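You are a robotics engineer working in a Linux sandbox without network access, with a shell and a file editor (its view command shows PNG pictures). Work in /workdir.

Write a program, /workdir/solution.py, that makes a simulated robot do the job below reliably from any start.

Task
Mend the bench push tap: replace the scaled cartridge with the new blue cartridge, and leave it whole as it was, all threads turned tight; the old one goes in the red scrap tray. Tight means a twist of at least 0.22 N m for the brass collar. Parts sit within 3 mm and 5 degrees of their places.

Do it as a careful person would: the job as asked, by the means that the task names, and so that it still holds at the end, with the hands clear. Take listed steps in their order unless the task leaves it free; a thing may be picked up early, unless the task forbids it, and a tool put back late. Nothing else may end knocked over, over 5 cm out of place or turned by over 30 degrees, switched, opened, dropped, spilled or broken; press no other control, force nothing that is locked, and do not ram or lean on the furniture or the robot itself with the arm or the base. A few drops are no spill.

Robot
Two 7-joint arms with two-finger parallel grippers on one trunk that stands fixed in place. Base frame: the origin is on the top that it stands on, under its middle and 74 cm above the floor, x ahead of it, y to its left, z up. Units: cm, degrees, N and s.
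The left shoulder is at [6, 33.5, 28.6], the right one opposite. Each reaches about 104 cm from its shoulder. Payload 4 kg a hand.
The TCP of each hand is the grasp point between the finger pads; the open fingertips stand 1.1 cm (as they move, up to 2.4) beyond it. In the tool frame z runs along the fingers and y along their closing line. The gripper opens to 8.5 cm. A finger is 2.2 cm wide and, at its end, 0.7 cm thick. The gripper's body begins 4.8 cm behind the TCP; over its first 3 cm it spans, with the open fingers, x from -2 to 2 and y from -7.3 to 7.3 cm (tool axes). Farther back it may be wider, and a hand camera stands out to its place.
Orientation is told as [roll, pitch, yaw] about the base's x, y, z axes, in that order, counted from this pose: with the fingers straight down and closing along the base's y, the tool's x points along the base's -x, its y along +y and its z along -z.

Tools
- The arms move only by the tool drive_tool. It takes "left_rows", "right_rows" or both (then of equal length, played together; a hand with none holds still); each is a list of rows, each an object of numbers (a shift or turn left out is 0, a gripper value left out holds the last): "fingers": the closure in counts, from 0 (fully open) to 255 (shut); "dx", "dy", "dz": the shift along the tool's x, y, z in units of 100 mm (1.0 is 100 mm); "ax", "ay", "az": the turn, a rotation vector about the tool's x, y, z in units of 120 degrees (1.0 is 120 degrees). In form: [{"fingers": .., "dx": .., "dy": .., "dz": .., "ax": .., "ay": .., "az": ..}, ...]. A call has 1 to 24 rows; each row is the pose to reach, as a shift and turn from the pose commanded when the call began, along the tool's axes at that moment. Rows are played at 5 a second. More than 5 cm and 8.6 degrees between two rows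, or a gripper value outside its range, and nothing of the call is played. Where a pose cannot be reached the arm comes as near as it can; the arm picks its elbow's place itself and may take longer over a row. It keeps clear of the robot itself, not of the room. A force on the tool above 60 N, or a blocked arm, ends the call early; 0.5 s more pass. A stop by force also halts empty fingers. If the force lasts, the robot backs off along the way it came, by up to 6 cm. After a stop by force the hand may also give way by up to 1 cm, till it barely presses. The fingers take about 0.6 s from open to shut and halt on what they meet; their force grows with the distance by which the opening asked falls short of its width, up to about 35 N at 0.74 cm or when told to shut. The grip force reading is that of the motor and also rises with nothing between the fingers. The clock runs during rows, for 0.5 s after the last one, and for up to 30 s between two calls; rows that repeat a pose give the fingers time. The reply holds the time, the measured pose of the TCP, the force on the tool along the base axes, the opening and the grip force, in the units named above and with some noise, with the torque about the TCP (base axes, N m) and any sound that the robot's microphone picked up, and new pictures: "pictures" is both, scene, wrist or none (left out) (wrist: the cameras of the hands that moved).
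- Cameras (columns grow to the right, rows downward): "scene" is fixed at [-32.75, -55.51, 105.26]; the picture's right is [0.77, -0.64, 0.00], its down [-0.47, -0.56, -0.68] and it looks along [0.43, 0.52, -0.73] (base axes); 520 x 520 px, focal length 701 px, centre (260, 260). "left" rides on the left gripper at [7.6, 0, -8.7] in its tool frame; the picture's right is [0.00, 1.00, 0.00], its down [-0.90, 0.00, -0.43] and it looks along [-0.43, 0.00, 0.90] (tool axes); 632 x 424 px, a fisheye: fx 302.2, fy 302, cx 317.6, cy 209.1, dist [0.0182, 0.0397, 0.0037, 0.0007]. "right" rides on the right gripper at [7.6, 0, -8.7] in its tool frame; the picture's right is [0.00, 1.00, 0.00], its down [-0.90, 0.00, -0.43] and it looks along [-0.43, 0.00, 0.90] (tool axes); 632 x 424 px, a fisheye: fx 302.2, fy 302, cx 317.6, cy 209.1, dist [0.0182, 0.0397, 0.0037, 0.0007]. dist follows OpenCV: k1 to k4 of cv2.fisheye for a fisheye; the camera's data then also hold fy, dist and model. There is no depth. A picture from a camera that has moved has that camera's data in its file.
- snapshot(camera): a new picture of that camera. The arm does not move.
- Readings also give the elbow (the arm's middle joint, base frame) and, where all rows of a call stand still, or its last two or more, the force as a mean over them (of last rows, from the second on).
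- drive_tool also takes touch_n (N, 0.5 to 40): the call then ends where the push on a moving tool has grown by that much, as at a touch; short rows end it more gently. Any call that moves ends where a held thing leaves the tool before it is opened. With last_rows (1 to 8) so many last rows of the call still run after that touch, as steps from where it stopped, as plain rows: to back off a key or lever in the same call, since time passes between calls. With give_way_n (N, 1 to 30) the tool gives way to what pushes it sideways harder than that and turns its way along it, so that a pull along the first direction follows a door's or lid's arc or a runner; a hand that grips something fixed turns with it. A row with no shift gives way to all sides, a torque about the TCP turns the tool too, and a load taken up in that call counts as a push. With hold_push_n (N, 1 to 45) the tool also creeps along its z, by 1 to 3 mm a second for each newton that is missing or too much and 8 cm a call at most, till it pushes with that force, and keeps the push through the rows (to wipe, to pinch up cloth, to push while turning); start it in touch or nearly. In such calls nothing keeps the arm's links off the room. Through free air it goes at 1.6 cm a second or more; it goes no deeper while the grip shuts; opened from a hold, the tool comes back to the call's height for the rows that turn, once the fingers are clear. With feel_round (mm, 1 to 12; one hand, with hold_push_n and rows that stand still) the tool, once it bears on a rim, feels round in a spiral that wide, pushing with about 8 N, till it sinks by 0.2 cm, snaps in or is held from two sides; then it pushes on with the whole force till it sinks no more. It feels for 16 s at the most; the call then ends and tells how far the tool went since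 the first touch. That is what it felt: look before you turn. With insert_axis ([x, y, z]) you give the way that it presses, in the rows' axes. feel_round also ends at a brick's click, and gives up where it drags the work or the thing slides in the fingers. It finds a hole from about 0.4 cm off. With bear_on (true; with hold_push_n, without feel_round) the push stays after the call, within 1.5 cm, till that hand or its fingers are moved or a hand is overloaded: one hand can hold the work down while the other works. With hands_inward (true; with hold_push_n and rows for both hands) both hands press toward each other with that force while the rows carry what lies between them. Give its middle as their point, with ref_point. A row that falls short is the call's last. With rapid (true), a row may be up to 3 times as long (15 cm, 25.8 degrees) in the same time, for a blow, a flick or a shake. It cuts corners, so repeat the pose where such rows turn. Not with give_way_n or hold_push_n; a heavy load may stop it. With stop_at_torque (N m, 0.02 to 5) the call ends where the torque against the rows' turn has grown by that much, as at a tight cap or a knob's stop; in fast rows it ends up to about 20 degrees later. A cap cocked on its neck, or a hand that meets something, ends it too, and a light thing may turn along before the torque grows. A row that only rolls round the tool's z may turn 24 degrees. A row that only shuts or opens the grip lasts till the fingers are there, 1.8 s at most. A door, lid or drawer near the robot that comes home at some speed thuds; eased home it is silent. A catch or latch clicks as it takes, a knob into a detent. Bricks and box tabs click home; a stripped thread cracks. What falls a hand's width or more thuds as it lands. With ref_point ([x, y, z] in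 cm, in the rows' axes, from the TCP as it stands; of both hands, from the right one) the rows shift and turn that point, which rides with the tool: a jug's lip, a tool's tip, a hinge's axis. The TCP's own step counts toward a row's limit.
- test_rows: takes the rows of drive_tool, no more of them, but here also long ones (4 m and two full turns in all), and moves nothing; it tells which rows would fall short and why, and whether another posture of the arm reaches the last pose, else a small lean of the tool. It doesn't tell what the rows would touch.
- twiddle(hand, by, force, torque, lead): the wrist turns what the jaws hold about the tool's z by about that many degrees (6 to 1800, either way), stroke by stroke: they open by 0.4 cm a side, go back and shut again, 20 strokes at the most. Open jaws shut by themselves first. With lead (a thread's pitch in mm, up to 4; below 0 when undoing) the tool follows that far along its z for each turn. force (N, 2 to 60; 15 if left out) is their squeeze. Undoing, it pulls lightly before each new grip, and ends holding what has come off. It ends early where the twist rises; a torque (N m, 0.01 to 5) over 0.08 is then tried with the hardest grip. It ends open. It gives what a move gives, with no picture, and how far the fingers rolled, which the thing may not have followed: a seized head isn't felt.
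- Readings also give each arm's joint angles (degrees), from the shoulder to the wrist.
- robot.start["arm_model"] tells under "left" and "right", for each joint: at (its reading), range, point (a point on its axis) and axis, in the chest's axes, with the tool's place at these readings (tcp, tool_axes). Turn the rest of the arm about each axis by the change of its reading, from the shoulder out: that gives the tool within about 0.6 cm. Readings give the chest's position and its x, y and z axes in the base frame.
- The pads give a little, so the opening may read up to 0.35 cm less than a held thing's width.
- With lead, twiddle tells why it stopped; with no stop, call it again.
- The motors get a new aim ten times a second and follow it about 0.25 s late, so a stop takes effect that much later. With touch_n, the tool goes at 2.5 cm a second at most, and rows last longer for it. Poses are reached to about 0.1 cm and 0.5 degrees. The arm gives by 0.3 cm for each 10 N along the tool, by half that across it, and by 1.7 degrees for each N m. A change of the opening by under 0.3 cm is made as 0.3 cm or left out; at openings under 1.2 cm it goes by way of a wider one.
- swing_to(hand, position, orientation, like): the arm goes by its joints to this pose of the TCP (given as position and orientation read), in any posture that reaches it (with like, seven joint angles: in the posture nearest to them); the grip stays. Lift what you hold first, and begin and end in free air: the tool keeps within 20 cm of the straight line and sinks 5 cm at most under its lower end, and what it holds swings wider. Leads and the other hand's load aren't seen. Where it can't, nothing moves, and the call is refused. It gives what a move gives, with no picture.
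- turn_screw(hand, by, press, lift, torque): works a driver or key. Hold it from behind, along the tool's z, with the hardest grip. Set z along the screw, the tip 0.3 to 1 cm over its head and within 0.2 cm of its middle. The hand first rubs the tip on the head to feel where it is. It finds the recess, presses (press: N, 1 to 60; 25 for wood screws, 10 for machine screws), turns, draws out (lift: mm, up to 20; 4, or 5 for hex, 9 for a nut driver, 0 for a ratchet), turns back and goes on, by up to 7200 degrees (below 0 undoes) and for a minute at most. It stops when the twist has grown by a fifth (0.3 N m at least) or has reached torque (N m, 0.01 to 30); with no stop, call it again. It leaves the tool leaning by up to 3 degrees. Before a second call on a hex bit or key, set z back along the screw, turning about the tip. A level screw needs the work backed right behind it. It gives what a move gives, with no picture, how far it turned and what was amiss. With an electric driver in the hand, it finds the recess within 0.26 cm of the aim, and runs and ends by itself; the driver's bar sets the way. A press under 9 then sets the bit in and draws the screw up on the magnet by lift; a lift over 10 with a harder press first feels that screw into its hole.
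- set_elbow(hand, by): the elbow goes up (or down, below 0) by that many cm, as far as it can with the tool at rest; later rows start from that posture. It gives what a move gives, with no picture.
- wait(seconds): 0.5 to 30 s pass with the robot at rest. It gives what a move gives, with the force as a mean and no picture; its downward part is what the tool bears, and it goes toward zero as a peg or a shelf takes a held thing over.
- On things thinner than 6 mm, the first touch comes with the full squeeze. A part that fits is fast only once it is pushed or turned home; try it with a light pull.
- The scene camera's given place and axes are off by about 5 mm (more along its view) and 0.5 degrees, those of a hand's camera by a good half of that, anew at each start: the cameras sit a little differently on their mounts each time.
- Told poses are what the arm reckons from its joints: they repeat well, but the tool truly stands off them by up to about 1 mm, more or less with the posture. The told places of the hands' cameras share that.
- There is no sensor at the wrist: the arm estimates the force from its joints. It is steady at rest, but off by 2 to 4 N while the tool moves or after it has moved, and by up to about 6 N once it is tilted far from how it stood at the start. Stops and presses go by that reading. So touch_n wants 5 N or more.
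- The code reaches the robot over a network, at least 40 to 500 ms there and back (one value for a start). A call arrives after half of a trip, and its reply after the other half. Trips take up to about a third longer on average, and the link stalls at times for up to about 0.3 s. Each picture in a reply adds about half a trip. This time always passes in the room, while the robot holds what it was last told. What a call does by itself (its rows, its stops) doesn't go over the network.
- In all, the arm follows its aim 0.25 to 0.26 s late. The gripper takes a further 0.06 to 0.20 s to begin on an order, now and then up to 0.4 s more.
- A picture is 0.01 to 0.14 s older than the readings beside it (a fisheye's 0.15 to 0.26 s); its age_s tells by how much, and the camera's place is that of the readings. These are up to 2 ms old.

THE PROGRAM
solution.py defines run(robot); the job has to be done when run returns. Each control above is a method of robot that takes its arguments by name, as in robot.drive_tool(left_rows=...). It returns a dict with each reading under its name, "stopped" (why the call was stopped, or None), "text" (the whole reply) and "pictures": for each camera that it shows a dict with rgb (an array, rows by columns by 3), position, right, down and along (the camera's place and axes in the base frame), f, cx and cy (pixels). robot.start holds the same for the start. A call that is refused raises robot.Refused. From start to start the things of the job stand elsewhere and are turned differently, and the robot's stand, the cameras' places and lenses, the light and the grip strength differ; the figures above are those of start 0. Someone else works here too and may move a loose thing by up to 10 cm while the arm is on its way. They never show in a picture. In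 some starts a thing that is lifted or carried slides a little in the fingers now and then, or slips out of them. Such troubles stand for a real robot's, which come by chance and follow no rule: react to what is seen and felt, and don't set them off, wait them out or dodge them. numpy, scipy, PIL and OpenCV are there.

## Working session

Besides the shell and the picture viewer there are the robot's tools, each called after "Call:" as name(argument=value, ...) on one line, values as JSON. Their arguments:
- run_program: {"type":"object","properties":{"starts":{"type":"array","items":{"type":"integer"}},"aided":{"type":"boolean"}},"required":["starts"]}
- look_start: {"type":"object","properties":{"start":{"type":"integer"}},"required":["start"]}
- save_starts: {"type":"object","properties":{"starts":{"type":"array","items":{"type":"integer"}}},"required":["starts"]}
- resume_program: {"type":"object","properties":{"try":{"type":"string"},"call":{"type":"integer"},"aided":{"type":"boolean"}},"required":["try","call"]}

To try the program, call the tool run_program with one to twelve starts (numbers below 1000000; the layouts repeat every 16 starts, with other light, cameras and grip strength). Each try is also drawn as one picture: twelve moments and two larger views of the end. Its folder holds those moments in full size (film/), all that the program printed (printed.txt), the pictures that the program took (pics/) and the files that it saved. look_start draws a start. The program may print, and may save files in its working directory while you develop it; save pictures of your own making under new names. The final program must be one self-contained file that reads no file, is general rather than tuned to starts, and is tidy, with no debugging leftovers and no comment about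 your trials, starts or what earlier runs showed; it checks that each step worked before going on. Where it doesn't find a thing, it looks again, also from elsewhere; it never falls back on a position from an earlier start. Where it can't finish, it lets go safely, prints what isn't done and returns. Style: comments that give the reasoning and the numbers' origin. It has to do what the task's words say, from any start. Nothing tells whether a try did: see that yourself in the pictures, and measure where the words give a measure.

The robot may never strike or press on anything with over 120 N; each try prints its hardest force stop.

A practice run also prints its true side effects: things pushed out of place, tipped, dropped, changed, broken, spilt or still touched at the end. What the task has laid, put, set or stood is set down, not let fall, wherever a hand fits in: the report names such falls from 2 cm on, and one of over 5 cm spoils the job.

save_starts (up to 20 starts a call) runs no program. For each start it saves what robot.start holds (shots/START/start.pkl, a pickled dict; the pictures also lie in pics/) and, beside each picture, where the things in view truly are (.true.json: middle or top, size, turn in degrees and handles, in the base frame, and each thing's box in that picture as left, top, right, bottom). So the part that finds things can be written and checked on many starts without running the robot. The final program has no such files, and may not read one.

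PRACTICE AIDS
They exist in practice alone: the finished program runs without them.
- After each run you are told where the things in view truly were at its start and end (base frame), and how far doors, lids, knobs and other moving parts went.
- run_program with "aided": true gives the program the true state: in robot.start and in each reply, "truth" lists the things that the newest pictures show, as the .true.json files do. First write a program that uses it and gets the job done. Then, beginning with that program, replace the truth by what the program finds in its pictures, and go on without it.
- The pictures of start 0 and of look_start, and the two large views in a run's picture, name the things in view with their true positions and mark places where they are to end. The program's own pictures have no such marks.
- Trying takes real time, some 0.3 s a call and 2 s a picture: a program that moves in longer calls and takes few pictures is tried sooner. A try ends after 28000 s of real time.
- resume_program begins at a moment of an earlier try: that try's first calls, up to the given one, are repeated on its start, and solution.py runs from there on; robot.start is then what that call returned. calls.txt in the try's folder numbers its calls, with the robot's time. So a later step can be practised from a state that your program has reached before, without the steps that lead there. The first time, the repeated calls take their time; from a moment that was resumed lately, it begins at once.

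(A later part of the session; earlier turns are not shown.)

```bash
cd /workdir; grep -v "shot" runs/014*/printed.txt | cut -c1-190 | grep -nE "note|stopped|heard|leant|reach|torque|touch" | cut -c1-200 | sed 's/stopped in row/stop/; s/(.* hand): the//' ; grep -E "shot.*(held|after)" runs/014*/printed.txt | cut -c1-200 | sed -n '17,30p'
```

```text
21:  58.4 l play {'touch_n': 8.0} [19.02, -1.0, 13.07] [0.0, 0.2, 11.2] F [-0.9, 2.3, -1.9] Tz 0.28 w 6.84 j7 102.7 ez 67.59  
23:  61.5 l play  [18.99, -0.98, 14.58] [0.0, 0.2, 11.2] F [-2.8, 0.0, -4.4] Tz -0.12 w 4.72 j7 102.3 ez 68.08  ['heard: pop']
27:  69.4 l play {'touch_n': 6.0} [18.99, -13.89, 3.58] [0.0, 0.1, 45.6] F [-1.4, 1.3, -2.1] Tz 0.11 w 4.72 j7 67.4 ez 58.98 stop 6  force on the tool changed by as mu
32:  80.3 l play {'touch_n': 8.0} [18.98, -1.03, 12.12] [-0.2, -0.1, -18.7] F [-1.7, 1.1, -0.3] Tz 0.28 w 6.01 j7 127.4 ez 67.3  
82: 168.7 l play {'touch_n': 6.0} [9.16, -12.0, 2.53] [0.0, -0.1, 34.2] F [-1.4, -0.4, -1.6] Tz 0.24 w 3.93 j7 61.6 ez 59.89 stop 6  force on the tool changed by as mu
90: 189.3 r play {'touch_n': 8.0} [18.86, -1.05, 13.66] [-0.1, 0.2, -11.4] F [-0.3, 1.8, -1.5] Tz 0.13 w 3.83 j7 119.9 ez 67.7  
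96: 199.8 r play {'touch_n': 6.0} [14.64, 18.99, 6.64] [-0.3, 0.1, -9.4] F [0.7, 0.4, 0.7] Tz 0.08 w 1.76 j7 111.2 ez 57.2 stop 6  force on the tool changed by as muc
101:   note take blue cartridge left [7.9  4.02 6.5 ] [ 0.   10.   64.11] -0.11
108: 225.1 l play {'touch_n': 8.0} [7.84, 4.06, 6.49] [-0.1, 9.9, 64.1] F [-1.5, -1.4, -1.4] Tz 0.11 w 3.76 j7 42.7 ez 67.2  
114: 236.2 l play {'touch_n': 15.0} [19.25, -0.99, 13.87] [0.1, 10.0, 11.3] F [-0.7, 1.6, -0.9] Tz 0.32 w 1.79 j7 112.5 ez 67.19 stop 10  force on the tool changed by a
115:   note new foot 7.42
118:   note take brass collar left [  9.1 -12.1   2.6] [ 0.   -0.   34.31] -2.5
122: 248.6 l play {'touch_n': 8.0} [9.09, -12.08, 2.59] [0.0, -0.1, 34.1] F [-1.8, 2.7, -1.1] Tz 0.22 w 6.04 j7 57.6 ez 59.91  
128: 260.9 l play {'touch_n': 6.0} [18.97, -0.96, 12.64] [0.0, -0.2, 131.5] F [1.5, 0.9, -2.1] Tz 0.16 w 3.93 j7 -9.3 ez 67.3 stop 10  force on the tool changed by as m
129:   note collar foot 10.06
131: 265.5 l play {'stop_at_torque': 0.45} [19.0, -0.97, 12.58] [0.0, -0.2, -18.8] F [0.5, -1.2, 2.1] Tz 0.18 w 3.93 j7 115.9 ez 66.99  
138: 278.2 l play {'stop_at_torque': 0.45} [18.94, -0.97, 12.48] [-0.1, 0.2, -19.3] F [-3.3, 4.3, 0.4] Tz 0.16 w 3.93 j7 95.5 ez 64.32  
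139:   note turned 300.46
143: 286.7 l play {'stop_at_torque': 0.45} [18.94, -0.95, 12.45] [0.1, 0.1, -19.2] F [-1.2, 1.7, -0.1] Tz 0.09 w 3.93 j7 104.9 ez 65.9  
144:   note turned 450.82
148: 294.4 l play {'stop_at_torque': 0.45} [18.98, -0.98, 12.44] [0.2, 0.1, -19.0] F [-1.5, 2.0, -0.6] Tz -0.01 w 3.93 j7 102.2 ez 65.49  
149:   note turned 600.98
153: 302.4 l play {'stop_at_torque': 0.45} [18.95, -0.95, 12.36] [-0.1, -0.1, -19.1] F [-0.5, 1.4, -1.9] Tz 0.04 w 3.93 j7 106.1 ez 66.09  
154:   note turned 751.24
158: 310.4 l play {'stop_at_torque': 0.45} [18.98, -0.97, 12.28] [-0.1, -0.2, -19.1] F [-1.2, 2.5, 2.1] Tz 0.17 w 3.93 j7 100.2 ez 65.29  
159:   note turned 901.49
163: 321.8 l play {'stop_at_torque': 0.45} [19.0, -0.96, 12.21] [0.0, -0.2, 10.9] F [2.1, 3.5, 0.4] Tz 0.11 w 3.93 j7 125.1 ez 66.19  
164: 323.6 l play {'stop_at_torque': 0.45} [19.0, -0.97, 12.2] [0.0, -0.1, -19.0] F [-1.1, 2.7, -1.1] Tz 0.03 w 3.93 j7 150.1 ez 66.7  
165:   note turned 1051.65
169: 334.0 l play {'stop_at_torque': 0.45} [18.97, -0.97, 12.16] [0.2, 0.0, 17.2] F [-0.1, -1.1, -0.9] Tz 0.03 w 3.93 j7 123.2 ez 65.59 stop 24  torque grew by the amou
170:   note turned 1165.61
174: 339.7 l play {'stop_at_torque': 0.45} [19.01, -1.0, 12.1] [-0.1, 0.1, 130.3] F [-1.1, 4.0, -1.6] Tz -0.3 w 4.04 j7 32.4 ez 59.62 stop 2  torque grew by the amount 
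175:   note turned 1166.47
178:   note take chrome cap left [ 19.   -13.9    3.65] [ 0.   -0.   45.73] -2.5
184: 353.9 l play {'touch_n': 8.0} [19.08, -13.86, 3.62] [0.1, -0.3, 45.8] F [0.2, 0.6, 0.7] Tz 0.16 w 6.88 j7 96.1 ez 55.19  
190: 365.3 l play {'touch_n': 25.0} [19.13, -0.96, 13.16] [0.1, -0.4, 11.3] F [-2.7, 3.2, 14.1] Tz 0.17 w 4.68 j7 125.9 ez 66.21  ['heard: snap']
191:   note cap foot 9.51
   shot 36 held blue cartridge {'blue': ([19.0, -0.9, 16.1], 0, -97.0), 'brass': ([9.1, -12.1, 1.1], 0, -71.0), 'chrome': ([19.0, -13.9, 2.6], 0, -56.0), 'scaled': ([14.8, 19.0, 3.6], 0, -88.0)}
   shot 37 held blue cartridge {'blue': ([19.0, -1.0, 14.8], 0, -97.0), 'brass': ([9.1, -12.1, 1.1], 0, -71.0), 'chrome': ([19.0, -13.9, 2.6], 0, -56.0), 'scaled': ([14.8, 19.0, 3.6], 0, -88.0)}
   shot 38 held blue cartridge {'blue': ([19.1, -1.0, 10.6], 0, -97.0), 'brass': ([9.1, -12.1, 1.1], 0, -71.0), 'chrome': ([19.0, -13.9, 2.6], 0, -56.0), 'scaled': ([14.8, 19.0, 3.6], 0, -88.0)}
   shot 39 after fit blue cartridge {'blue': ([19.1, -1.0, 10.6], 0, -97.0), 'brass': ([9.1, -12.1, 1.1], 0, -71.0), 'chrome': ([19.0, -13.9, 2.6], 0, -56.0), 'scaled': ([14.8, 19.0, 3.6], 0, -88.0)}
   shot 42 held brass collar {'blue': ([19.1, -1.0, 10.6], 0, -97.0), 'brass': ([9.1, -12.1, 1.1], 0, -71.0), 'chrome': ([19.0, -13.9, 2.6], 0, -56.0), 'scaled': ([14.8, 19.0, 3.6], 0, -88.0)}
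   shot 43 held brass collar {'blue': ([19.1, -1.0, 10.6], 0, -97.0), 'brass': ([19.0, -1.0, 16.7], 0, 26.0), 'chrome': ([19.0, -13.9, 2.6], 0, -56.0), 'scaled': ([14.8, 19.0, 3.6], 0, -88.0)}
   shot 44 held brass collar {'blue': ([19.1, -1.0, 10.6], 0, -97.0), 'brass': ([18.9, -1.0, 15.4], 0, 26.0), 'chrome': ([19.0, -13.9, 2.6], 0, -56.0), 'scaled': ([14.8, 19.0, 3.6], 0, -88.0)}
   shot 45 held brass collar {'blue': ([19.0, -1.1, 10.6], 0, -97.0), 'brass': ([19.0, -1.0, 11.1], 0, 27.0), 'chrome': ([19.0, -13.9, 2.6], 0, -56.0), 'scaled': ([14.8, 19.0, 3.6], 0, -88.0)}
   shot 46 after fit brass collar {'blue': ([19.0, -1.0, 10.6], 0, -97.0), 'brass': ([19.0, -1.0, 10.6], 0, -55.0), 'chrome': ([19.0, -13.9, 2.6], 0, -56.0), 'scaled': ([14.8, 19.0, 3.6], 0, -88.0)}
   shot 49 held chrome cap {'blue': ([19.0, -1.0, 10.6], 0, -97.0), 'brass': ([19.0, -1.0, 10.6], 0, -55.0), 'chrome': ([19.0, -14.0, 2.6], 0, -56.0), 'scaled': ([14.8, 19.0, 3.6], 0, -88.0)}
   shot 50 held chrome cap {'blue': ([19.0, -1.0, 10.6], 0, -97.0), 'brass': ([19.0, -1.0, 10.6], 0, -55.0), 'chrome': ([19.1, -0.9, 18.2], 0, -90.0), 'scaled': ([14.8, 19.0, 3.6], 0, -88.0)}
   shot 51 held chrome cap {'blue': ([19.0, -1.0, 10.6], 0, -97.0), 'brass': ([19.0, -1.0, 10.6], 0, -55.0), 'chrome': ([19.0, -1.0, 16.9], 0, -90.0), 'scaled': ([14.8, 19.0, 3.6], 0, -88.0)}
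   shot 52 held chrome cap {'blue': ([19.0, -1.0, 10.6], 0, -97.0), 'brass': ([19.0, -1.0, 10.6], 0, -55.0), 'chrome': ([19.0, -1.0, 12.1], 0, -90.0), 'scaled': ([14.8, 19.0, 3.6], 0, -88.0)}
   shot 53 after fit chrome cap {'blue': ([19.0, -1.0, 10.6], 0, -97.0), 'brass': ([19.0, -1.0, 10.6], 0, -55.0), 'chrome': ([19.0, -1.0, 12.1], 0, -90.0), 'scaled': ([14.8, 19.0, 3.6], 0, -88.0)}
```

```bash
cd /workdir && ls && ls runs src dev && cat src/10_head.py src/20_arm.py
```

```text
dev
pics
runs
shots
solution.py
src
start0
dev:
base.py
cam.py
e1.py
e10.py
e2.py
e3.py
e4.py
e5.py
e6.py
e7.py
e8.py
e9.py
mont.py
stub_eyes.py
t1.py
trace.py

runs:
002_start1
003_start0
004_start0
005_start0
006_start0
007_start0
008_start0
009_start0
010_start0
011_start0
012_start0
013_start0
014_start2

src:
10_head.py
20_arm.py
30_bench.py
50_job.py
"""Mend the bench push tap: cap off, collar off, cartridges swapped, collar tight, cap on.

Lengths are in cm, angles in degrees, and places in the base frame unless a name says otherwise.
"""
from dataclasses import dataclass

import cv2
import numpy as np
from scipy.optimize import least_squares
from scipy.spatial.transform import Rotation

UP = np.array([0.0, 0.0, 1.0])


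class GiveUp(Exception):
    """A step could not be done; the message says which."""


class Lost(Exception):
    """The part in the fingers is gone, or hangs in a way that is of no use."""


@dataclass(frozen=True)
class Part:
    """A round part of the tap, measured upward from its foot."""
    name: str
    height: float
    radius: float       # its widest
    grip_width: float   # what the fingers read when they hold it
    grip_z: float       # the TCP's height over its foot when they do
    opening: float      # the opening to come down with
    seat_z: float       # its foot's height when it is home in the tap


# The shut fingertips stand 2.1 to 2.4 beyond the TCP. grip_z puts the whole pads on the cap, the
# tips 0.3 over the collar's foot (the wider tap body is right below it) and 0.2 over the
# cartridge's flange (only its neck stands out of the tap).
CAP = Part("chrome cap", 5.1, 2.4, 4.79, 3.6, 6.8, 9.5)
COLLAR = Part("brass collar", 2.1, 2.05, 4.02, 2.55, 6.0, 9.6)
OLD = Part("scaled cartridge", 6.3, 1.55, 1.81, 6.3, 3.8, 7.4)
NEW = Part("blue cartridge", 6.3, 1.55, 1.81, 6.3, 3.8, 7.4)

PITCH = 0.15        # of the collar's right-hand thread
THREAD_TURNS = 3.0  # from where it takes to its seat


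def unit(v):
    return v / np.linalg.norm(v, axis=-1, keepdims=True)


def level(degrees):
    """The level unit vector with this bearing."""
    return np.array([np.cos(np.radians(degrees)), np.sin(np.radians(degrees)), 0.0])


def angle_between(a, b):
    return float(np.degrees(np.arccos(np.clip(unit(a) @ unit(b), -1, 1))))


def wrap(degrees):
    return (degrees + 180.0) % 360.0 - 180.0


# ------------------------------------------------------------------------------------ the arms

FINGERS_DOWN = np.diag([-1.0, 1.0, -1.0])   # the tool's axes at roll = pitch = yaw = 0
WIDEST = 8.5


@dataclass
class Pose:
    """A pose of the TCP. Its yaw is not wrapped, so it also tells how far the wrist is wound."""
    at: np.ndarray
    angles: np.ndarray

    def __post_init__(self):
        self.at = np.array(self.at, float)
        self.angles = np.array(self.angles, float)
        self.axes = Rotation.from_euler("xyz", self.angles, degrees=True).as_matrix() @ FINGERS_DOWN

    @property
    def yaw(self):
        return self.angles[2]

    def shifted(self, by):
        return Pose(self.at + by, self.angles)

    def at_height(self, z):
        return Pose([self.at[0], self.at[1], z], self.angles)

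    def turned(self, by, rise=0.0):
        return Pose(self.at + rise * UP, self.angles + [0, 0, by])

    def toward(self, other, share):
        return Pose(self.at + share * (other.at - self.at),
                    self.angles + share * (other.angles - self.angles))


def between(a, b, step, turn_step):
    """Poses from a (left out) to b, at most these steps apart."""
    count = max(np.linalg.norm(b.at - a.at) / step, np.linalg.norm(b.angles - a.angles) / turn_step, 1)
    count = int(np.ceil(count))
    return [a.toward(b, k / count) for k in range(1, count + 1)]


def tip_reach(opening):
    """How far the fingertips stand beyond the TCP: they swing on links 5.7 long, from 1.1 to 2.4."""
    return 1.1 + 0.92 * (np.sqrt(5.715 ** 2 - (opening / 2 - 0.49) ** 2) - 4.304)


class Arm:
    """One arm, moved to poses in the base frame."""

    def __init__(self, robot, side):
        self.robot, self.side = robot, side
        self.sign = 1.0 if side == "left" else -1.0
        model = robot.start["arm_model"][side]
        self.shoulder = np.array(model["point"][1]) + robot.start["chest position"]
        self.hand_length = np.linalg.norm(np.subtract(model["tcp"], model["point"][5]))
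        self.aim = Pose(robot.start[side + "_position"], robot.start[side + "_orientation"])
        self.camera_shift, self.camera_turn = np.zeros(3), np.zeros(3)
        self.held = None
        self.read(robot.start)

    def read(self, reply):
        self.reply = reply
        angles = np.array(reply[self.side + "_orientation"], float)
        angles[2] = self.aim.yaw + wrap(angles[2] - self.aim.yaw)
        self.pose = Pose(reply[self.side + "_position"], angles)
        self.width = reply[self.side + "_width"]
        self.force = np.array(reply[self.side + "_wrist_force"])
        self.twist = reply[self.side + "_ft_torque"][2]

    def rows(self, poses):
        rows = []
        for pose in poses:
            shift = self.aim.axes.T @ (pose.at - self.aim.at) / 10
            turn = Rotation.from_matrix(self.aim.axes.T @ pose.axes).as_rotvec(degrees=True) / 120
            rows.append(dict(zip(("dx", "dy", "dz", "ax", "ay", "az"), map(float, (*shift, *turn)))))
        return rows

    def play(self, poses, **options):
        """Drive through closely spaced poses. Returns why it stopped early, or None."""
        while poses:
            # Rows count from the aim at the call's start: keep each call under half a turn.
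            count = 1
            while count < min(len(poses), 24) and abs(poses[count].yaw - self.aim.yaw) < 170:
                count += 1
            reply = self.robot.drive_tool(**{self.side + "_rows": self.rows(poses[:count])}, **options)
            self.aim, poses = poses[count - 1], poses[count:]
            self.read(reply)
            stopped = reply["stopped"] or ("out of reach" if "out of reach" in reply["text"] else None)
            if stopped or "hold_push_n" in options:
                self.aim = self.pose
            TRACE(self, "play", options)
            if self.held and self.width < self.held.grip_width - 0.5:
                raise Lost
            if stopped:
                return stopped
        return None

    def go(self, *waypoints, step=3.0, turn_step=8.0, **options):
        """Straight lines through the waypoints, resting at each so that no corner is cut."""
        poses, last = [], self.aim
        for point in waypoints:
            poses += between(last, point, step, turn_step) + [point]
            last = point
        return self.play(poses[:-1], **options)

    def feel(self, goal, newtons=8.0):
        """Creep to the goal. True if something was touched on the way."""
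        return self.go(goal, step=0.5, touch_n=newtons) is not None

    def settle(self, goal):
        """Go to a near pose in free air, then make up for what the joints' friction leaves over."""
        self.go(goal, step=1.0)
        for _ in range(2):
            if np.linalg.norm((self.pose.at - goal.at)[:2]) < 0.05 and np.abs(self.pose.angles - goal.angles).max() < 0.4:
                break
            self.aim = self.aim.toward(self.pose, 0.7)
            self.go(goal)

    def can_go(self, *waypoints):
        """Ask the robot whether these straight lines are in reach and clear of itself."""
        poses, last = [], self.aim
        for point in waypoints:
            poses += between(last, point, 40.0, 80.0)
            last = point
        return "every row is in reach" in self.robot.test_rows(**{self.side + "_rows": self.rows(poses)})["text"]

    def fingers(self, opening):
        """Set the opening; 0 is the hardest grip."""
        self.held = None
        self.read(self.robot.drive_tool(**{self.side + "_rows": [{"fingers": 255 * (1 - opening / WIDEST)}]}))
        TRACE(self, "fingers", opening)

    def grasp(self, part):
        """Shut the fingers. True if they stopped at this part's width."""
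        self.fingers(0)
        self.held = part if abs(self.width - part.grip_width) < 0.25 else None
        return self.held is not None

    def winding(self, pose):
        """The last joint's angle with the elbow upright: 180 where the camera faces the shoulder."""
        reach = pose.at - self.hand_length * pose.axes[:, 2] - self.shoulder
        return 180 + self.sign * (np.degrees(np.arctan2(reach[1], reach[0])) - pose.yaw)

    def reaches(self, pose):
        """The elbow folds to 145 degrees, which keeps the wrist 24.3 from the shoulder, and near
        the last joint's end (175) the arm swings its elbow down among the things on the bench."""
        reach = pose.at - self.hand_length * pose.axes[:, 2] - self.shoulder
        return 25.3 < np.linalg.norm(reach) < 70 and abs(self.winding(pose)) < 150

    def yaw_for(self, at, winding):
        return self.sign * (self.winding(Pose(at, [0, 0, 0])) - winding)
```

```bash
cd /workdir && cat src/30_bench.py src/50_job.py
```

```text
# ---------------------------------------------------------------------- the bench and free room

TRAY_SIZE = (13.0, 11.0, 3.2)
TRAY_FLOOR = 0.4
PLATE_SIZE = (9.0, 12.0, 0.5)   # the tap's blue plate; the spout runs along its short side
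LEAFLET_RISE = (14.0, 26.5)     # how far its top edge is behind and above its bottom edge
LEAFLET_WIDTH = 42.0
WORK_AREA = ((2.0, 36.0), (-34.0, 34.0))    # x and y: the bench top between the two arms


@dataclass
class Place:
    """Where a part is: the middle of its foot and the direction from there to its top."""
    foot: np.ndarray
    axis: np.ndarray

    def in_tool(self, pose):
        return Place(pose.axes.T @ (self.foot - pose.at), pose.axes.T @ self.axis)

    def in_base(self, pose):
        return Place(pose.at + pose.axes @ self.foot, pose.axes @ self.axis)

    def point(self, height):
        return self.foot + height * self.axis


def box(middle, axes, size):
    """A solid, as the function that gives the distance of points from it."""
    def distance(points):
        out = np.abs((points - middle) @ axes) - np.array(size) / 2
        return np.linalg.norm(np.maximum(out, 0), axis=-1) + np.minimum(out.max(-1), 0)
    return distance


def block(foot, bearing, size):
    axes = np.array([level(bearing), level(bearing + 90), UP]).T
    return box(foot + size[2] / 2 * UP, axes, size)


def rod(start, end, radius):
    start, end = np.array(start, float), np.array(end, float)
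    axis, length = unit(end - start), np.linalg.norm(end - start)

    def distance(points):
        offset = points - (start + end) / 2
        along = offset @ axis
        out = np.stack([np.abs(along) - length / 2,
                        np.linalg.norm(offset - along[..., None] * axis, axis=-1) - radius], -1)
        return np.linalg.norm(np.maximum(out, 0), axis=-1) + np.minimum(out.max(-1), 0)
    return distance


# The robot's own fixed pieces: the trunk's foot, bar and mast, and the two arms' columns.
ROBOT_SOLIDS = [rod([0, 0, 0], [0, 0, 8.5], 4.9), block(np.array([-3.0, 0, 8.3]), 0, (19.0, 4.8, 2.8)),
                rod([-0.8, 0, 11], [-13, 0, 60], 1.9),
                rod([6, 33.5, 0], [6, 33.5, 45], 5.5), rod([6, -33.5, 0], [6, -33.5, 45], 5.5)]


def hand_points(opening):
    """Points about 1 cm apart over the hand's outline, in the tool frame."""
    tip, half = tip_reach(opening), opening / 2
    # From the fingertip back: z, outer y, half thickness in x.
    outline = np.array([[-9.5, 7.0, 2.0], [-6.5, max(6.3, half + 3.1), 2.0], [tip - 5.0, half + 3.3, 2.0],
                        [tip - 3.8, half + 2.2, 1.6], [tip - 3.0, half + 1.4, 1.15], [tip, half + 0.8, 1.15]])
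    points = []
    for z in np.linspace(-9.5, tip, 14):
        outer, thick = (np.interp(z, outline[:, 0], outline[:, k]) for k in (1, 2))
        inner = half if z > -4.8 else 0.0
        for y in np.linspace(inner, outer, 2 + int(outer - inner)):
            points += [(x, s * y, z) for x in (-thick, 0, thick) for s in (-1, 1)]
    for z in (-7.8, -9, -11, -14, -18, -23):
        points += [(4.0 if z > -14 else 4.7) * level(a) + z * UP for a in range(0, 360, 20)]
    # The hand camera, the box opposite to it, and the white module behind the camera.
    for xs, ys, zs in (((5, 7.5, 10), (-2, 0, 2), (-7, -9.5, -12)), ((-5, -8), (-2.5, 0, 2.5), (-8, -10.5, -13)),
                       ((5, 8), (-5, -2.5, 0, 2.5, 5), (-13.5, -17))):
        points += [(x, y, z) for x in xs for y in ys for z in zs]
    return np.array(points)


def part_points(part, place):
    """Points over a part's outline."""
    side = unit(np.cross(place.axis, [0.1, 1, 0.2]))
    ring = [np.cos(a) * side + np.sin(a) * np.cross(place.axis, side) for a in np.arange(12) * np.pi / 6]
    return np.array([place.point(h) + part.radius * r for h in np.linspace(0, part.height, 4) for r in ring])


class Bench:
    """What is known of the things on the bench."""

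    def __init__(self):
        self.tap = None         # the foot of its axis
        self.spout = None       # the spout's bearing
        self.tray = None        # the middle of its foot, and its long side's bearing
        self.leaflet = None     # the middle of its bottom edge, and the bearing it leans to
        self.places = {}        # of the parts that are not in a hand

    def seat(self, part):
        return Place(self.tap + part.seat_z * UP, UP)

    def solids(self, without=()):
        solids = list(ROBOT_SOLIDS)
        if self.tap is not None:
            out = level(self.spout)
            solids += [block(self.tap, self.spout, PLATE_SIZE), block(self.tap, self.spout, (6.0, 6.0, 3.0)),
                       rod(self.tap + 2 * out + 5.5 * UP, self.tap + 9.5 * out + 8.0 * UP, 1.1),
                       rod(self.tap + 10.6 * out + 4.8 * UP, self.tap + 10.2 * out + 8.8 * UP, 1.6)]
            if "column" not in without:
                solids += [rod(self.tap, self.tap + 9.5 * UP, 2.4), rod(self.tap, self.tap + 11.0 * UP, 1.7)]
        if self.tray is not None:
            middle, bearing = self.tray
            for k in range(4):
                deep, wide = TRAY_SIZE[k % 2], TRAY_SIZE[1 - k % 2]
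                solids.append(block(middle + (deep / 2 - 0.2) * level(bearing + 90 * k), bearing + 90 * k,
                                    (0.4, wide, TRAY_SIZE[2])))
        if self.leaflet is not None:
            edge, bearing = self.leaflet
            rise = LEAFLET_RISE[0] * level(bearing) + LEAFLET_RISE[1] * UP
            axes = np.array([unit(rise), level(bearing + 90), np.cross(level(bearing + 90), unit(rise))]).T
            solids.append(box(edge + rise / 2 + 5 * axes[:, 2], axes, (np.linalg.norm(rise), LEAFLET_WIDTH, 10)))
        return solids + [rod(place.foot, place.point(part.height), part.radius)
                         for part, place in self.places.items() if part not in without]


def clearance(solids, points, poses):
    """The least distance to the solids of points that ride with the tool through these poses."""
    cloud = np.concatenate([pose.at + points @ pose.axes.T for pose in poses])
    return min(solid(cloud).min() for solid in solids)


def pose_for(grip, goal_foot, yaw):
    """The tool's pose that stands a held part (grip: its place in the tool frame) upright there."""
    axis = FINGERS_DOWN @ grip.axis
    angles = [np.degrees(np.arctan2(axis[1], axis[2])), -np.degrees(np.arcsin(axis[0])), yaw]
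    return Pose(goal_foot - Pose(goal_foot, angles).axes @ grip.foot, angles)


def standard_grip(part, lean=0.0):
    """A part's place in the tool frame when it is taken with the tool leaning about its closing line.

    A leaning fingertip dips one corner, so the grip is that much higher."""
    axis = np.array([np.sin(np.radians(lean)), 0, -np.cos(np.radians(lean))])
    tip = tip_reach(part.grip_width)
    pinch = np.array([0, 0, tip - 1.0])
    height = part.grip_z - tip + 1.0 * np.cos(np.radians(lean)) + 1.1 * abs(np.sin(np.radians(lean)))
    return Place(pinch - height * axis, axis)


# ------------------------------------------------------------------------------------- the job

HOVER_TIPS = 8.0    # fingertips this high pass over any loose part, even one that has been moved
STROKE = (-20.0, 130.0)     # the last joint's angles between which the collar is turned
SEAT_TWIST = 0.45   # twice the 0.22 N m asked, as the estimate wanders by 0.2; the pads slip at 0.7


class Job:
    def __init__(self, robot):
        self.robot = robot
        self.arms = [Arm(robot, "right"), Arm(robot, "left")]
        self.bench = Bench()
        self.eyes = Eyes(robot, self.bench)
        self.active = None
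        self.calibrated = set()
        self.grip = None    # the held part's place in the tool frame

    # ---- getting about

    def rest_pose(self, arm):
        """High and off to the arm's own side, where the other arm never comes."""
        at = [32.0, arm.sign * 52.0, 45.0]
        return Pose(at, [0, 0, arm.yaw_for(at, 100)])

    def rest(self, arm):
        goal = self.rest_pose(arm)
        if np.linalg.norm(arm.aim.at - goal.at) > 1:
            arm.go(arm.aim.at_height(max(arm.aim.at[2], 32.0)), goal, step=4.0)

    def use(self, arm):
        """Give the bench to this arm."""
        if arm is not self.active:
            self.rest(next(other for other in self.arms if other is not arm))
            self.active = arm
        return arm

    def outline(self, arm):
        points = hand_points(arm.width)
        return np.vstack([points, part_points(arm.held, self.grip)]) if arm.held else points

    def route(self, arm, goal):
        """Up, across and down, no higher than it takes to clear everything by 2 cm."""
        solids, points = self.bench.solids(), self.outline(arm)
        lowest = max(arm.aim.at[2], goal.at[2])
        for height in np.arange(lowest, max(lowest, 34.0) + 2.0, 2.0):
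            start, end = arm.aim.at_height(height), goal.at_height(height)
            across = between(start, end, 1.5, 8.0)
            if all(arm.reaches(pose) for pose in across[2:]) and clearance(solids, points, across) > 2.0:
                break
        return start, end, goal

    def travel(self, arm, goal):
        if arm.go(*self.route(arm, goal)):
            raise GiveUp("the arm was stopped on its way")

    def over_tap(self, arm, height, winding=100.0):
        at = self.bench.tap + height * UP
        return Pose(at, [0, 0, arm.yaw_for(at, winding)])

    def options(self, part, foot, grips, arms, without):
        """Poses for taking or setting down a standing part, the best first: (cost, arm, pose, grip)."""
        solids, points = self.bench.solids(without), hand_points(part.opening)
        found = []
        for arm in arms:
            for grip in grips:
                for winding in range(-135, 136, 15):
                    pose = pose_for(grip, foot, arm.yaw_for(foot, winding))
                    if not arm.reaches(pose):
                        continue
                    room = clearance(solids, points, [pose.shifted(h * UP) for h in (0, 2, 4, 7)])
                    cost = (0.05 * abs(pose.angles[1]) - min(room, 2.5) + 0.3 * (arm is not self.active)
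                            + 0.002 * abs(winding - 60))
                    if room > 0.4:
                        found.append((cost, arm, pose, grip))
        return sorted(found, key=lambda option: option[0])

    def first_in_reach(self, options, rise):
        for _, arm, pose, grip in options[:25]:
            self.use(arm)
            if arm.can_go(*self.route(arm, pose.shifted(rise * UP)), pose):
                return arm, pose, grip
            NOTE("not in reach", arm.side, pose.at, pose.angles)
        raise GiveUp("no way to reach there")

    # ---- looking round

    def survey(self):
        for arm in reversed(self.arms):
            self.use(arm)
            at = [20.0, 0.0, 30.0]
            arm.go(arm.aim.at_height(max(arm.aim.at[2], 32.0)), Pose(at, [0, 0, arm.yaw_for(at, 115)]), step=4.0)
            self.eyes.look(arm, "overview")
            if self.bench.tap is None:
                raise GiveUp("the tap was not found")
            top = CAP.seat_z + CAP.height
            for winding, dot in ((115, (6, 5, 5)), (115, (0, 0, 3)), (30, (6, -5, 5)), (30, (0, 0, 3)),
                                 (-55, (0, 0, 3)), (-55, (0, 0, 13))):
                pose = self.over_tap(arm, top, winding)
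                arm.go(pose.shifted(-pose.axes @ dot))
                self.eyes.look(arm, "calibrate")
        for part in (CAP, COLLAR, OLD):
            self.bench.places[part] = self.bench.seat(part)

    def parking(self, part):
        """A free spot near the tap, and the arm that can stand a part on it with the tool upright."""
        solids = self.bench.solids()
        spots = np.array([(x, y, 0.0) for x in np.arange(9.0, 27.0) for y in np.arange(-25.0, 26.0)])
        room = np.min([solid(spots + h * UP) for solid in solids for h in (0.3, 3.0, 8.0)], axis=0)
        if self.bench.tray is not None:
            room = np.minimum(room, block(*self.bench.tray, TRAY_SIZE)(spots + UP))
        merit = np.minimum(room, 7.0) - 0.08 * np.linalg.norm(spots - self.bench.tap, axis=1)
        for spot in spots[np.argsort(-merit)][:60:2]:
            options = self.options(part, spot, [standard_grip(part)], self.arms, (part,))
            if options and options[0][0] < -1.2:
                return options[0][1], spot
        raise GiveUp(f"no free spot for the {part.name}")

    # ---- taking and setting down

    def take_from_tap(self, arm, part, winding=100.0):
        self.use(arm)
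        pose = self.over_tap(arm, part.seat_z + part.grip_z, winding)
        self.travel(arm, pose.at_height(18.5))
        arm.fingers(part.opening)
        self.eyes.look(arm, "before " + part.name)
        if arm.feel(pose) or not arm.grasp(part):
            raise GiveUp(f"the {part.name} could not be gripped")
        self.grip = standard_grip(part)

    def lift_off(self, arm, part):
        """Straight up until the part's foot is clear of all that is left on the tap."""
        del self.bench.places[part]
        self.eyes.grip(arm)
        top = max([11.0] + [p.seat_z + p.height for p in (COLLAR, OLD) if p in self.bench.places])
        arm.go(arm.aim.shifted(1.5 * UP), step=0.4)
        arm.go(arm.aim.at_height(top + 1.5 + part.grip_z), step=1.5)

    def take_from_bench(self, part):
        for _ in range(5):
            place = self.bench.places[part]
            grips = [standard_grip(part, lean) for lean in (0, 10, -10, 20, -20, 30, -30)]
            options = self.options(part, place.foot, grips, self.arms, (part,))
            rise = HOVER_TIPS - (part.grip_z - tip_reach(part.grip_width))
            arm, pose, grip = self.first_in_reach(options, rise)
            NOTE("take", part.name, arm.side, pose.at, pose.angles, options[0][0])
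            arm.fingers(part.opening)
            self.travel(arm, pose.shifted(rise * UP))
            seen = self.eyes.find(arm, part)
            if seen is None or np.linalg.norm(seen.foot - place.foot) > 1.0:
                continue
            pose = pose_for(grip, seen.foot, pose.yaw)
            arm.settle(pose.shifted(rise * UP))
            touched = arm.feel(pose)
            seen = self.eyes.find(arm, part)
            if not touched and np.linalg.norm(seen.in_tool(arm.pose).foot - grip.foot) < 0.5 and arm.grasp(part):
                del self.bench.places[part]
                self.grip = self.eyes.grip(arm)
                return arm
            arm.fingers(part.opening)
            arm.go(pose.shifted(rise * UP))
        raise GiveUp(f"the {part.name} could not be picked up")

    def set_down(self, arm, part, foot):
        self.grip = self.eyes.grip(arm)
        _, pose, _ = self.first_in_reach(self.options(part, foot, [self.grip], [arm], (part,)), 8.0)
        self.travel(arm, pose.shifted(8.0 * UP))
        self.grip = self.eyes.grip(arm)
        pose = pose_for(self.grip, foot, pose.yaw)
        arm.go(pose.shifted(2.0 * UP))
        arm.feel(pose.shifted(-0.8 * UP), 6.0)
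        self.grip = self.eyes.grip(arm)
        arm.fingers(part.opening)
        self.bench.places[part] = Place(foot, UP)
        arm.go(arm.aim.shifted(8.0 * UP))
        self.eyes.look(arm, "after set " + part.name)

    def lower_onto_tap(self, arm, part, entry, winding, newtons):
        """Line a held part up over the tap and lower it. Returns the height its foot came to."""
        yaw = self.over_tap(arm, 0, winding).yaw
        self.travel(arm, pose_for(self.grip, self.bench.tap + (entry + 2.0) * UP, yaw))
        self.grip = self.eyes.grip(arm)
        arm.settle(pose_for(self.grip, self.bench.tap + (entry + 0.7) * UP, yaw))
        self.eyes.grip(arm)
        arm.feel(pose_for(self.grip, self.bench.seat(part).foot - 0.6 * UP, yaw), newtons)
        self.eyes.grip(arm)
        return self.grip.in_base(arm.pose).foot[2]

    def let_go_on_tap(self, arm, part):
        arm.fingers(part.opening)
        self.bench.places[part] = self.bench.seat(part)
        arm.go(arm.aim.at_height(18.5))
        self.eyes.look(arm, "after fit " + part.name)

    # ---- the steps

    def remove_cap(self):
        arm, spot = self.parking(CAP)
        self.take_from_tap(arm, CAP)
        self.lift_off(arm, CAP)
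        self.set_down(arm, CAP, spot)

    def stroke_ends(self, arm):
        """The yaws between which the collar is turned, the lower first."""
        return sorted(self.over_tap(arm, 0, winding).yaw for winding in STROKE)

    def comes_free(self, arm):
        """Pull 0.5 cm, about 12 N on the arm's spring, and see whether the hand follows."""
        start, height = arm.aim, arm.pose.at[2]
        arm.go(start.shifted(0.5 * UP), start.shifted(0.5 * UP))
        if arm.pose.at[2] - height > 0.25:
            return True
        arm.go(start)
        return False

    def remove_collar(self):
        arm, spot = self.parking(COLLAR)
        low, high = self.stroke_ends(arm)
        self.take_from_tap(arm, COLLAR, STROKE[arm.side == "left"])
        rise = PITCH * (high - low) / 360
        for stroke in range(12):
            start = arm.aim
            arm.go(start.turned(high - low, rise), turn_step=15.0)
            if self.comes_free(arm):
                break
            arm.fingers(COLLAR.grip_width + 1.2)
            arm.go(start.shifted(rise * UP), turn_step=22.0)
            if not arm.grasp(COLLAR):
                raise GiveUp("the collar could not be gripped again")
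        else:
            raise GiveUp("the collar does not come off")
        self.lift_off(arm, COLLAR)
        self.set_down(arm, COLLAR, spot)

    def scrap_old(self):
        foot = self.bench.tray[0] + TRAY_FLOOR * UP
        arm = self.options(OLD, foot, [standard_grip(OLD)], self.arms, (OLD,))[0][1]
        self.take_from_tap(arm, OLD)
        self.lift_off(arm, OLD)
        self.set_down(arm, OLD, self.bench.tray[0] + TRAY_FLOOR * UP)

    def fit_new(self):
        arm = self.take_from_bench(NEW)
        height = self.lower_onto_tap(arm, NEW, 11.0, 100, 15.0)
        NOTE("new foot", height)
        self.let_go_on_tap(arm, NEW)

    def fit_collar(self):
        arm = self.take_from_bench(COLLAR)
        low, high = self.stroke_ends(arm)
        height = self.lower_onto_tap(arm, COLLAR, 13.7, STROKE[arm.side == "right"], 6.0)
        NOTE("collar foot", height)
        drop = PITCH * (high - low) / 360
        arm.go(arm.aim.shifted(-0.2 * UP))
        arm.go(arm.aim.turned(low - high, -drop), turn_step=10.0, stop_at_torque=SEAT_TWIST)
        arm.go(arm.aim.shifted(0.2 * UP))
        if self.comes_free(arm):
            raise GiveUp("the thread did not take")
        turned, stops = high - low, 0
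        for stroke in range(12):
            start = Pose(self.bench.tap + (COLLAR.seat_z + COLLAR.grip_z + PITCH * (THREAD_TURNS - turned / 360)) * UP, [0, 0, high])
            arm.fingers(COLLAR.grip_width + 1.2)
            arm.go(start, turn_step=22.0 if stroke else 8.0)
            if not arm.grasp(COLLAR):
                raise GiveUp("the collar could not be gripped again")
            near = turned + high - low > 360 * THREAD_TURNS - 60
            stopped = arm.go(start.turned(low - high, -drop), turn_step=5.0 if near else 15.0, stop_at_torque=SEAT_TWIST)
            turned += high - arm.pose.yaw
            NOTE("turned", turned)
            stops += bool(stopped)
            if stops == 2:
                break
        self.let_go_on_tap(arm, COLLAR)

    def fit_cap(self):
        arm = self.take_from_bench(CAP)
        height = self.lower_onto_tap(arm, CAP, 13.7, 100, 25.0)
        NOTE("cap foot", height)
        self.let_go_on_tap(arm, CAP)


def run(robot):
    job = Job(robot)
    try:
        job.survey()
        job.remove_cap()
        job.remove_collar()
        job.scrap_old()
        job.fit_new()
        job.fit_collar()
        job.fit_cap()
    except (GiveUp, Lost) as why:
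        print("Not done:", repr(why))
        job.eyes.look(job.active, "lost")
        job.active.go(job.active.aim.at_height(26))
        job.eyes.look(job.active, "lost")
    for arm in job.arms:
        job.rest(arm)
```

```bash
cd /workdir && cat dev/stub_eyes.py dev/trace.py dev/cam.py dev/mont.py; nproc; free -g
```

```text
TRUE_NAME = {CAP: 'chrome push cap', COLLAR: 'brass collar', OLD: 'scaled cartridge', NEW: 'blue cartridge'}
class Eyes:
    def __init__(self, robot, bench):
        self.robot, self.bench, self.truth = robot, bench, {}
    def look(self, arm, tag=''):
        r = self.robot.snapshot(camera=arm.side)
        SAVE(arm, r, tag)
        self.truth = T = {t['name']: t for t in r['truth']}
        b = self.bench
        if b.tap is None and 'chrome push cap' in T:
            b.tap = np.array(T['chrome push cap']['centre'][:2] + [0.0]); b.spout = 180.0
        if 'red scrap tray' in T: b.tray = (np.array(T['red scrap tray']['centre'][:2] + [0.0]), T['red scrap tray']['yaw'])
        if 'push tap leaflet' in T:
            t = T['push tap leaflet']; b.leaflet = (np.array(t['centre'][:2] + [0.0]) - 9.65 * level(t['yaw'] + 90), t['yaw'] + 90)
        for part in (CAP, COLLAR, NEW):
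            if TRUE_NAME[part] in T and part is not arm.held and (part in b.places or part is NEW):
                b.places[part] = self.place(part)
    def place(self, part):
        t = self.truth.get(TRUE_NAME[part])
        if t is None: return None
        if t['tilt'] > 20: raise GiveUp('tilted ' + str(t))
        return Place(np.array(t['centre']) - part.height / 2 * UP, UP)
    def find(self, arm, part):
        self.look(arm, 'find ' + part.name)
        return self.place(part)
    def grip(self, arm):
        self.look(arm, 'held ' + arm.held.name)
        return self.place(arm.held).in_tool(arm.pose)


import pickle as _pickle
_SHOTS = [0]
def _truth(r):
    return {t['name'].split()[0]: (t['centre'], t['tilt'], t['yaw']) for t in r.get('truth', []) if t['name'] in ('brass collar', 'scaled cartridge', 'blue cartridge', 'chrome push cap')}
def TRACE(arm, what, more=None):
    r, h = arm.reply, arm.side
    extra = [l[:150] for l in r['text'].split('\n') if not l.startswith(('left_', 'right_', 'chest', 'clock', 'truth', 'pictures', 'right joints', 'left joints', 'stopped'))]
    print(f"{r['clock']:6.1f} {h[0]} {what} {more or ''}", r[h + '_position'], np.round(arm.pose.angles, 1).tolist(), 'F', r[h + '_wrist_force'], 'Tz', arm.twist, 'w', arm.width, 'j7', r[h + '_joint angles'][6], 'ez', r[h + '_elbow'][2], (r['stopped'] or '')[:110], extra or '')
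def SAVE(arm, r, tag):
    _SHOTS[0] += 1
    _pickle.dump(dict(pic=r['pictures'][arm.side], at=arm.pose.at, angles=arm.pose.angles, side=arm.side, width=arm.width, tag=tag, held=arm.held and arm.held.name, truth=r.get('truth'), cal=(arm.camera_shift, arm.camera_turn)), open(f'v{_SHOTS[0]:03d}.pkl', 'wb'))
    print(f'   shot {_SHOTS[0]} {tag}', _truth(r))
def NOTE(*a):
    print('   note', *[np.round(x, 2) if isinstance(x, (np.ndarray, float)) else x for x in a])
import numpy as np, cv2, pickle, json
from PIL import Image
def load_png(f):
    d=json.load(open(f[:-4]+'.json')); d={k:(np.array(v) if isinstance(v,list) else v) for k,v in d.items()}
    d['rgb']=np.array(Image.open(f).convert('RGB')); return d
def proj(p,X):
    X=np.atleast_2d(X)-p['position']; c=np.stack([X@p['right'],X@p['down'],X@p['along']],-1)
    if 'dist' not in p: return c[:,:2]/c[:,2:]*p['f']+[p['cx'],p['cy']]
    r=np.hypot(c[:,0],c[:,1])+1e-12; t=np.arctan2(r,c[:,2]); k=p['dist']
    td=t*(1+k[0]*t**2+k[1]*t**4+k[2]*t**6+k[3]*t**8)
    return np.stack([p['f']*td*c[:,0]/r+p['cx'],p['fy']*td*c[:,1]/r+p['cy']],-1)
def draw(p,lines,s=2,crop=None):
    im=cv2.resize(p['rgb'],None,fx=s,fy=s,interpolation=cv2.INTER_CUBIC)
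    for L in lines:
        L=np.array(L,float); P=np.concatenate([np.linspace(a,b,8) for a,b in zip(L[:-1],L[1:])])
        u=(proj(p,P)+0.5)*s-0.5
        cv2.polylines(im,[np.round(u*16).astype(np.int32)],False,(0,255,0),1,cv2.LINE_AA,4)
    if crop: im=im[crop[1]*s:crop[3]*s,crop[0]*s:crop[2]*s]
    return im
def circ(x,y,z,r): return [(x+r*np.cos(t),y+r*np.sin(t),z) for t in np.linspace(0,2*np.pi,33)]
def rect(x0,x1,y0,y1,z): return [(x0,y0,z),(x1,y0,z),(x1,y1,z),(x0,y1,z),(x0,y0,z)]
def hstack(ims,out='pics/m.png'):
    H=max(i.shape[0] for i in ims); Image.fromarray(np.hstack([np.pad(i,((0,H-i.shape[0]),(0,0),(0,0))) for i in ims])).save(out)
def ray(p,u):
    u=np.atleast_2d(np.array(u,float)); x=(u[:,0]-p['cx'])/p['f']; y=(u[:,1]-p['cy'])/p.get('fy',p['f'])
    if 'dist' in p:
        td=np.hypot(x,y)+1e-12; t=td.copy(); k=p['dist']
        for _ in range(8): t=td/(1+k[0]*t**2+k[1]*t**4+k[2]*t**6+k[3]*t**8)
        c=np.stack([np.sin(t)*x/td,np.sin(t)*y/td,np.cos(t)],-1)
    else:
        c=np.stack([x,y,np.ones_like(x)],-1); c/=np.linalg.norm(c,axis=1,keepdims=True)
    return c@np.array([p['right'],p['down'],p['along']])
def tri(obs):
    A=np.zeros((3,3));b=np.zeros(3)
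    for p,u in obs:
        d=ray(p,u)[0]; M=np.eye(3)-np.outer(d,d); A+=M; b+=M@p['position']
    return np.linalg.solve(A,b)
import sys, glob
from PIL import Image, ImageDraw
def mont(files, out, cols=2, rot=0, scale=1.0, crop=None):
    ims=[]
    for f in files:
        im=Image.open(f).convert('RGB')
        if crop: im=im.crop(crop)
        if rot: im=im.rotate(rot,expand=True)
        if scale!=1: im=im.resize((int(im.width*scale),int(im.height*scale)),Image.LANCZOS)
        ImageDraw.Draw(im).text((2,2),'/'.join(f.split('/')[-3::2]),fill=(255,0,255))
        ims.append(im)
    w=max(i.width for i in ims);h=max(i.height for i in ims)
    M=Image.new('RGB',(w*cols,h*((len(ims)+cols-1)//cols)))
    for k,i in enumerate(ims): M.paste(i,((k%cols)*w,(k//cols)*h))
    M.save(out)
if __name__=='__main__':
    import argparse
    p=argparse.ArgumentParser();p.add_argument('files',nargs='+');p.add_argument('-c',type=int,default=2);p.add_argument('-r',type=int,default=0);p.add_argument('-s',type=float,default=1);p.add_argument('-k',default=None);p.add_argument('-o',default='pics/m.png')
    a=p.parse_args()
    mont(a.files,a.o,a.c,a.r,a.s,tuple(map(int,a.k.split(','))) if a.k else None)
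2
               total        used        free      shared  buff/cache   available
Mem:               3           0           3           0           0           3
Swap:              0           0           0
```

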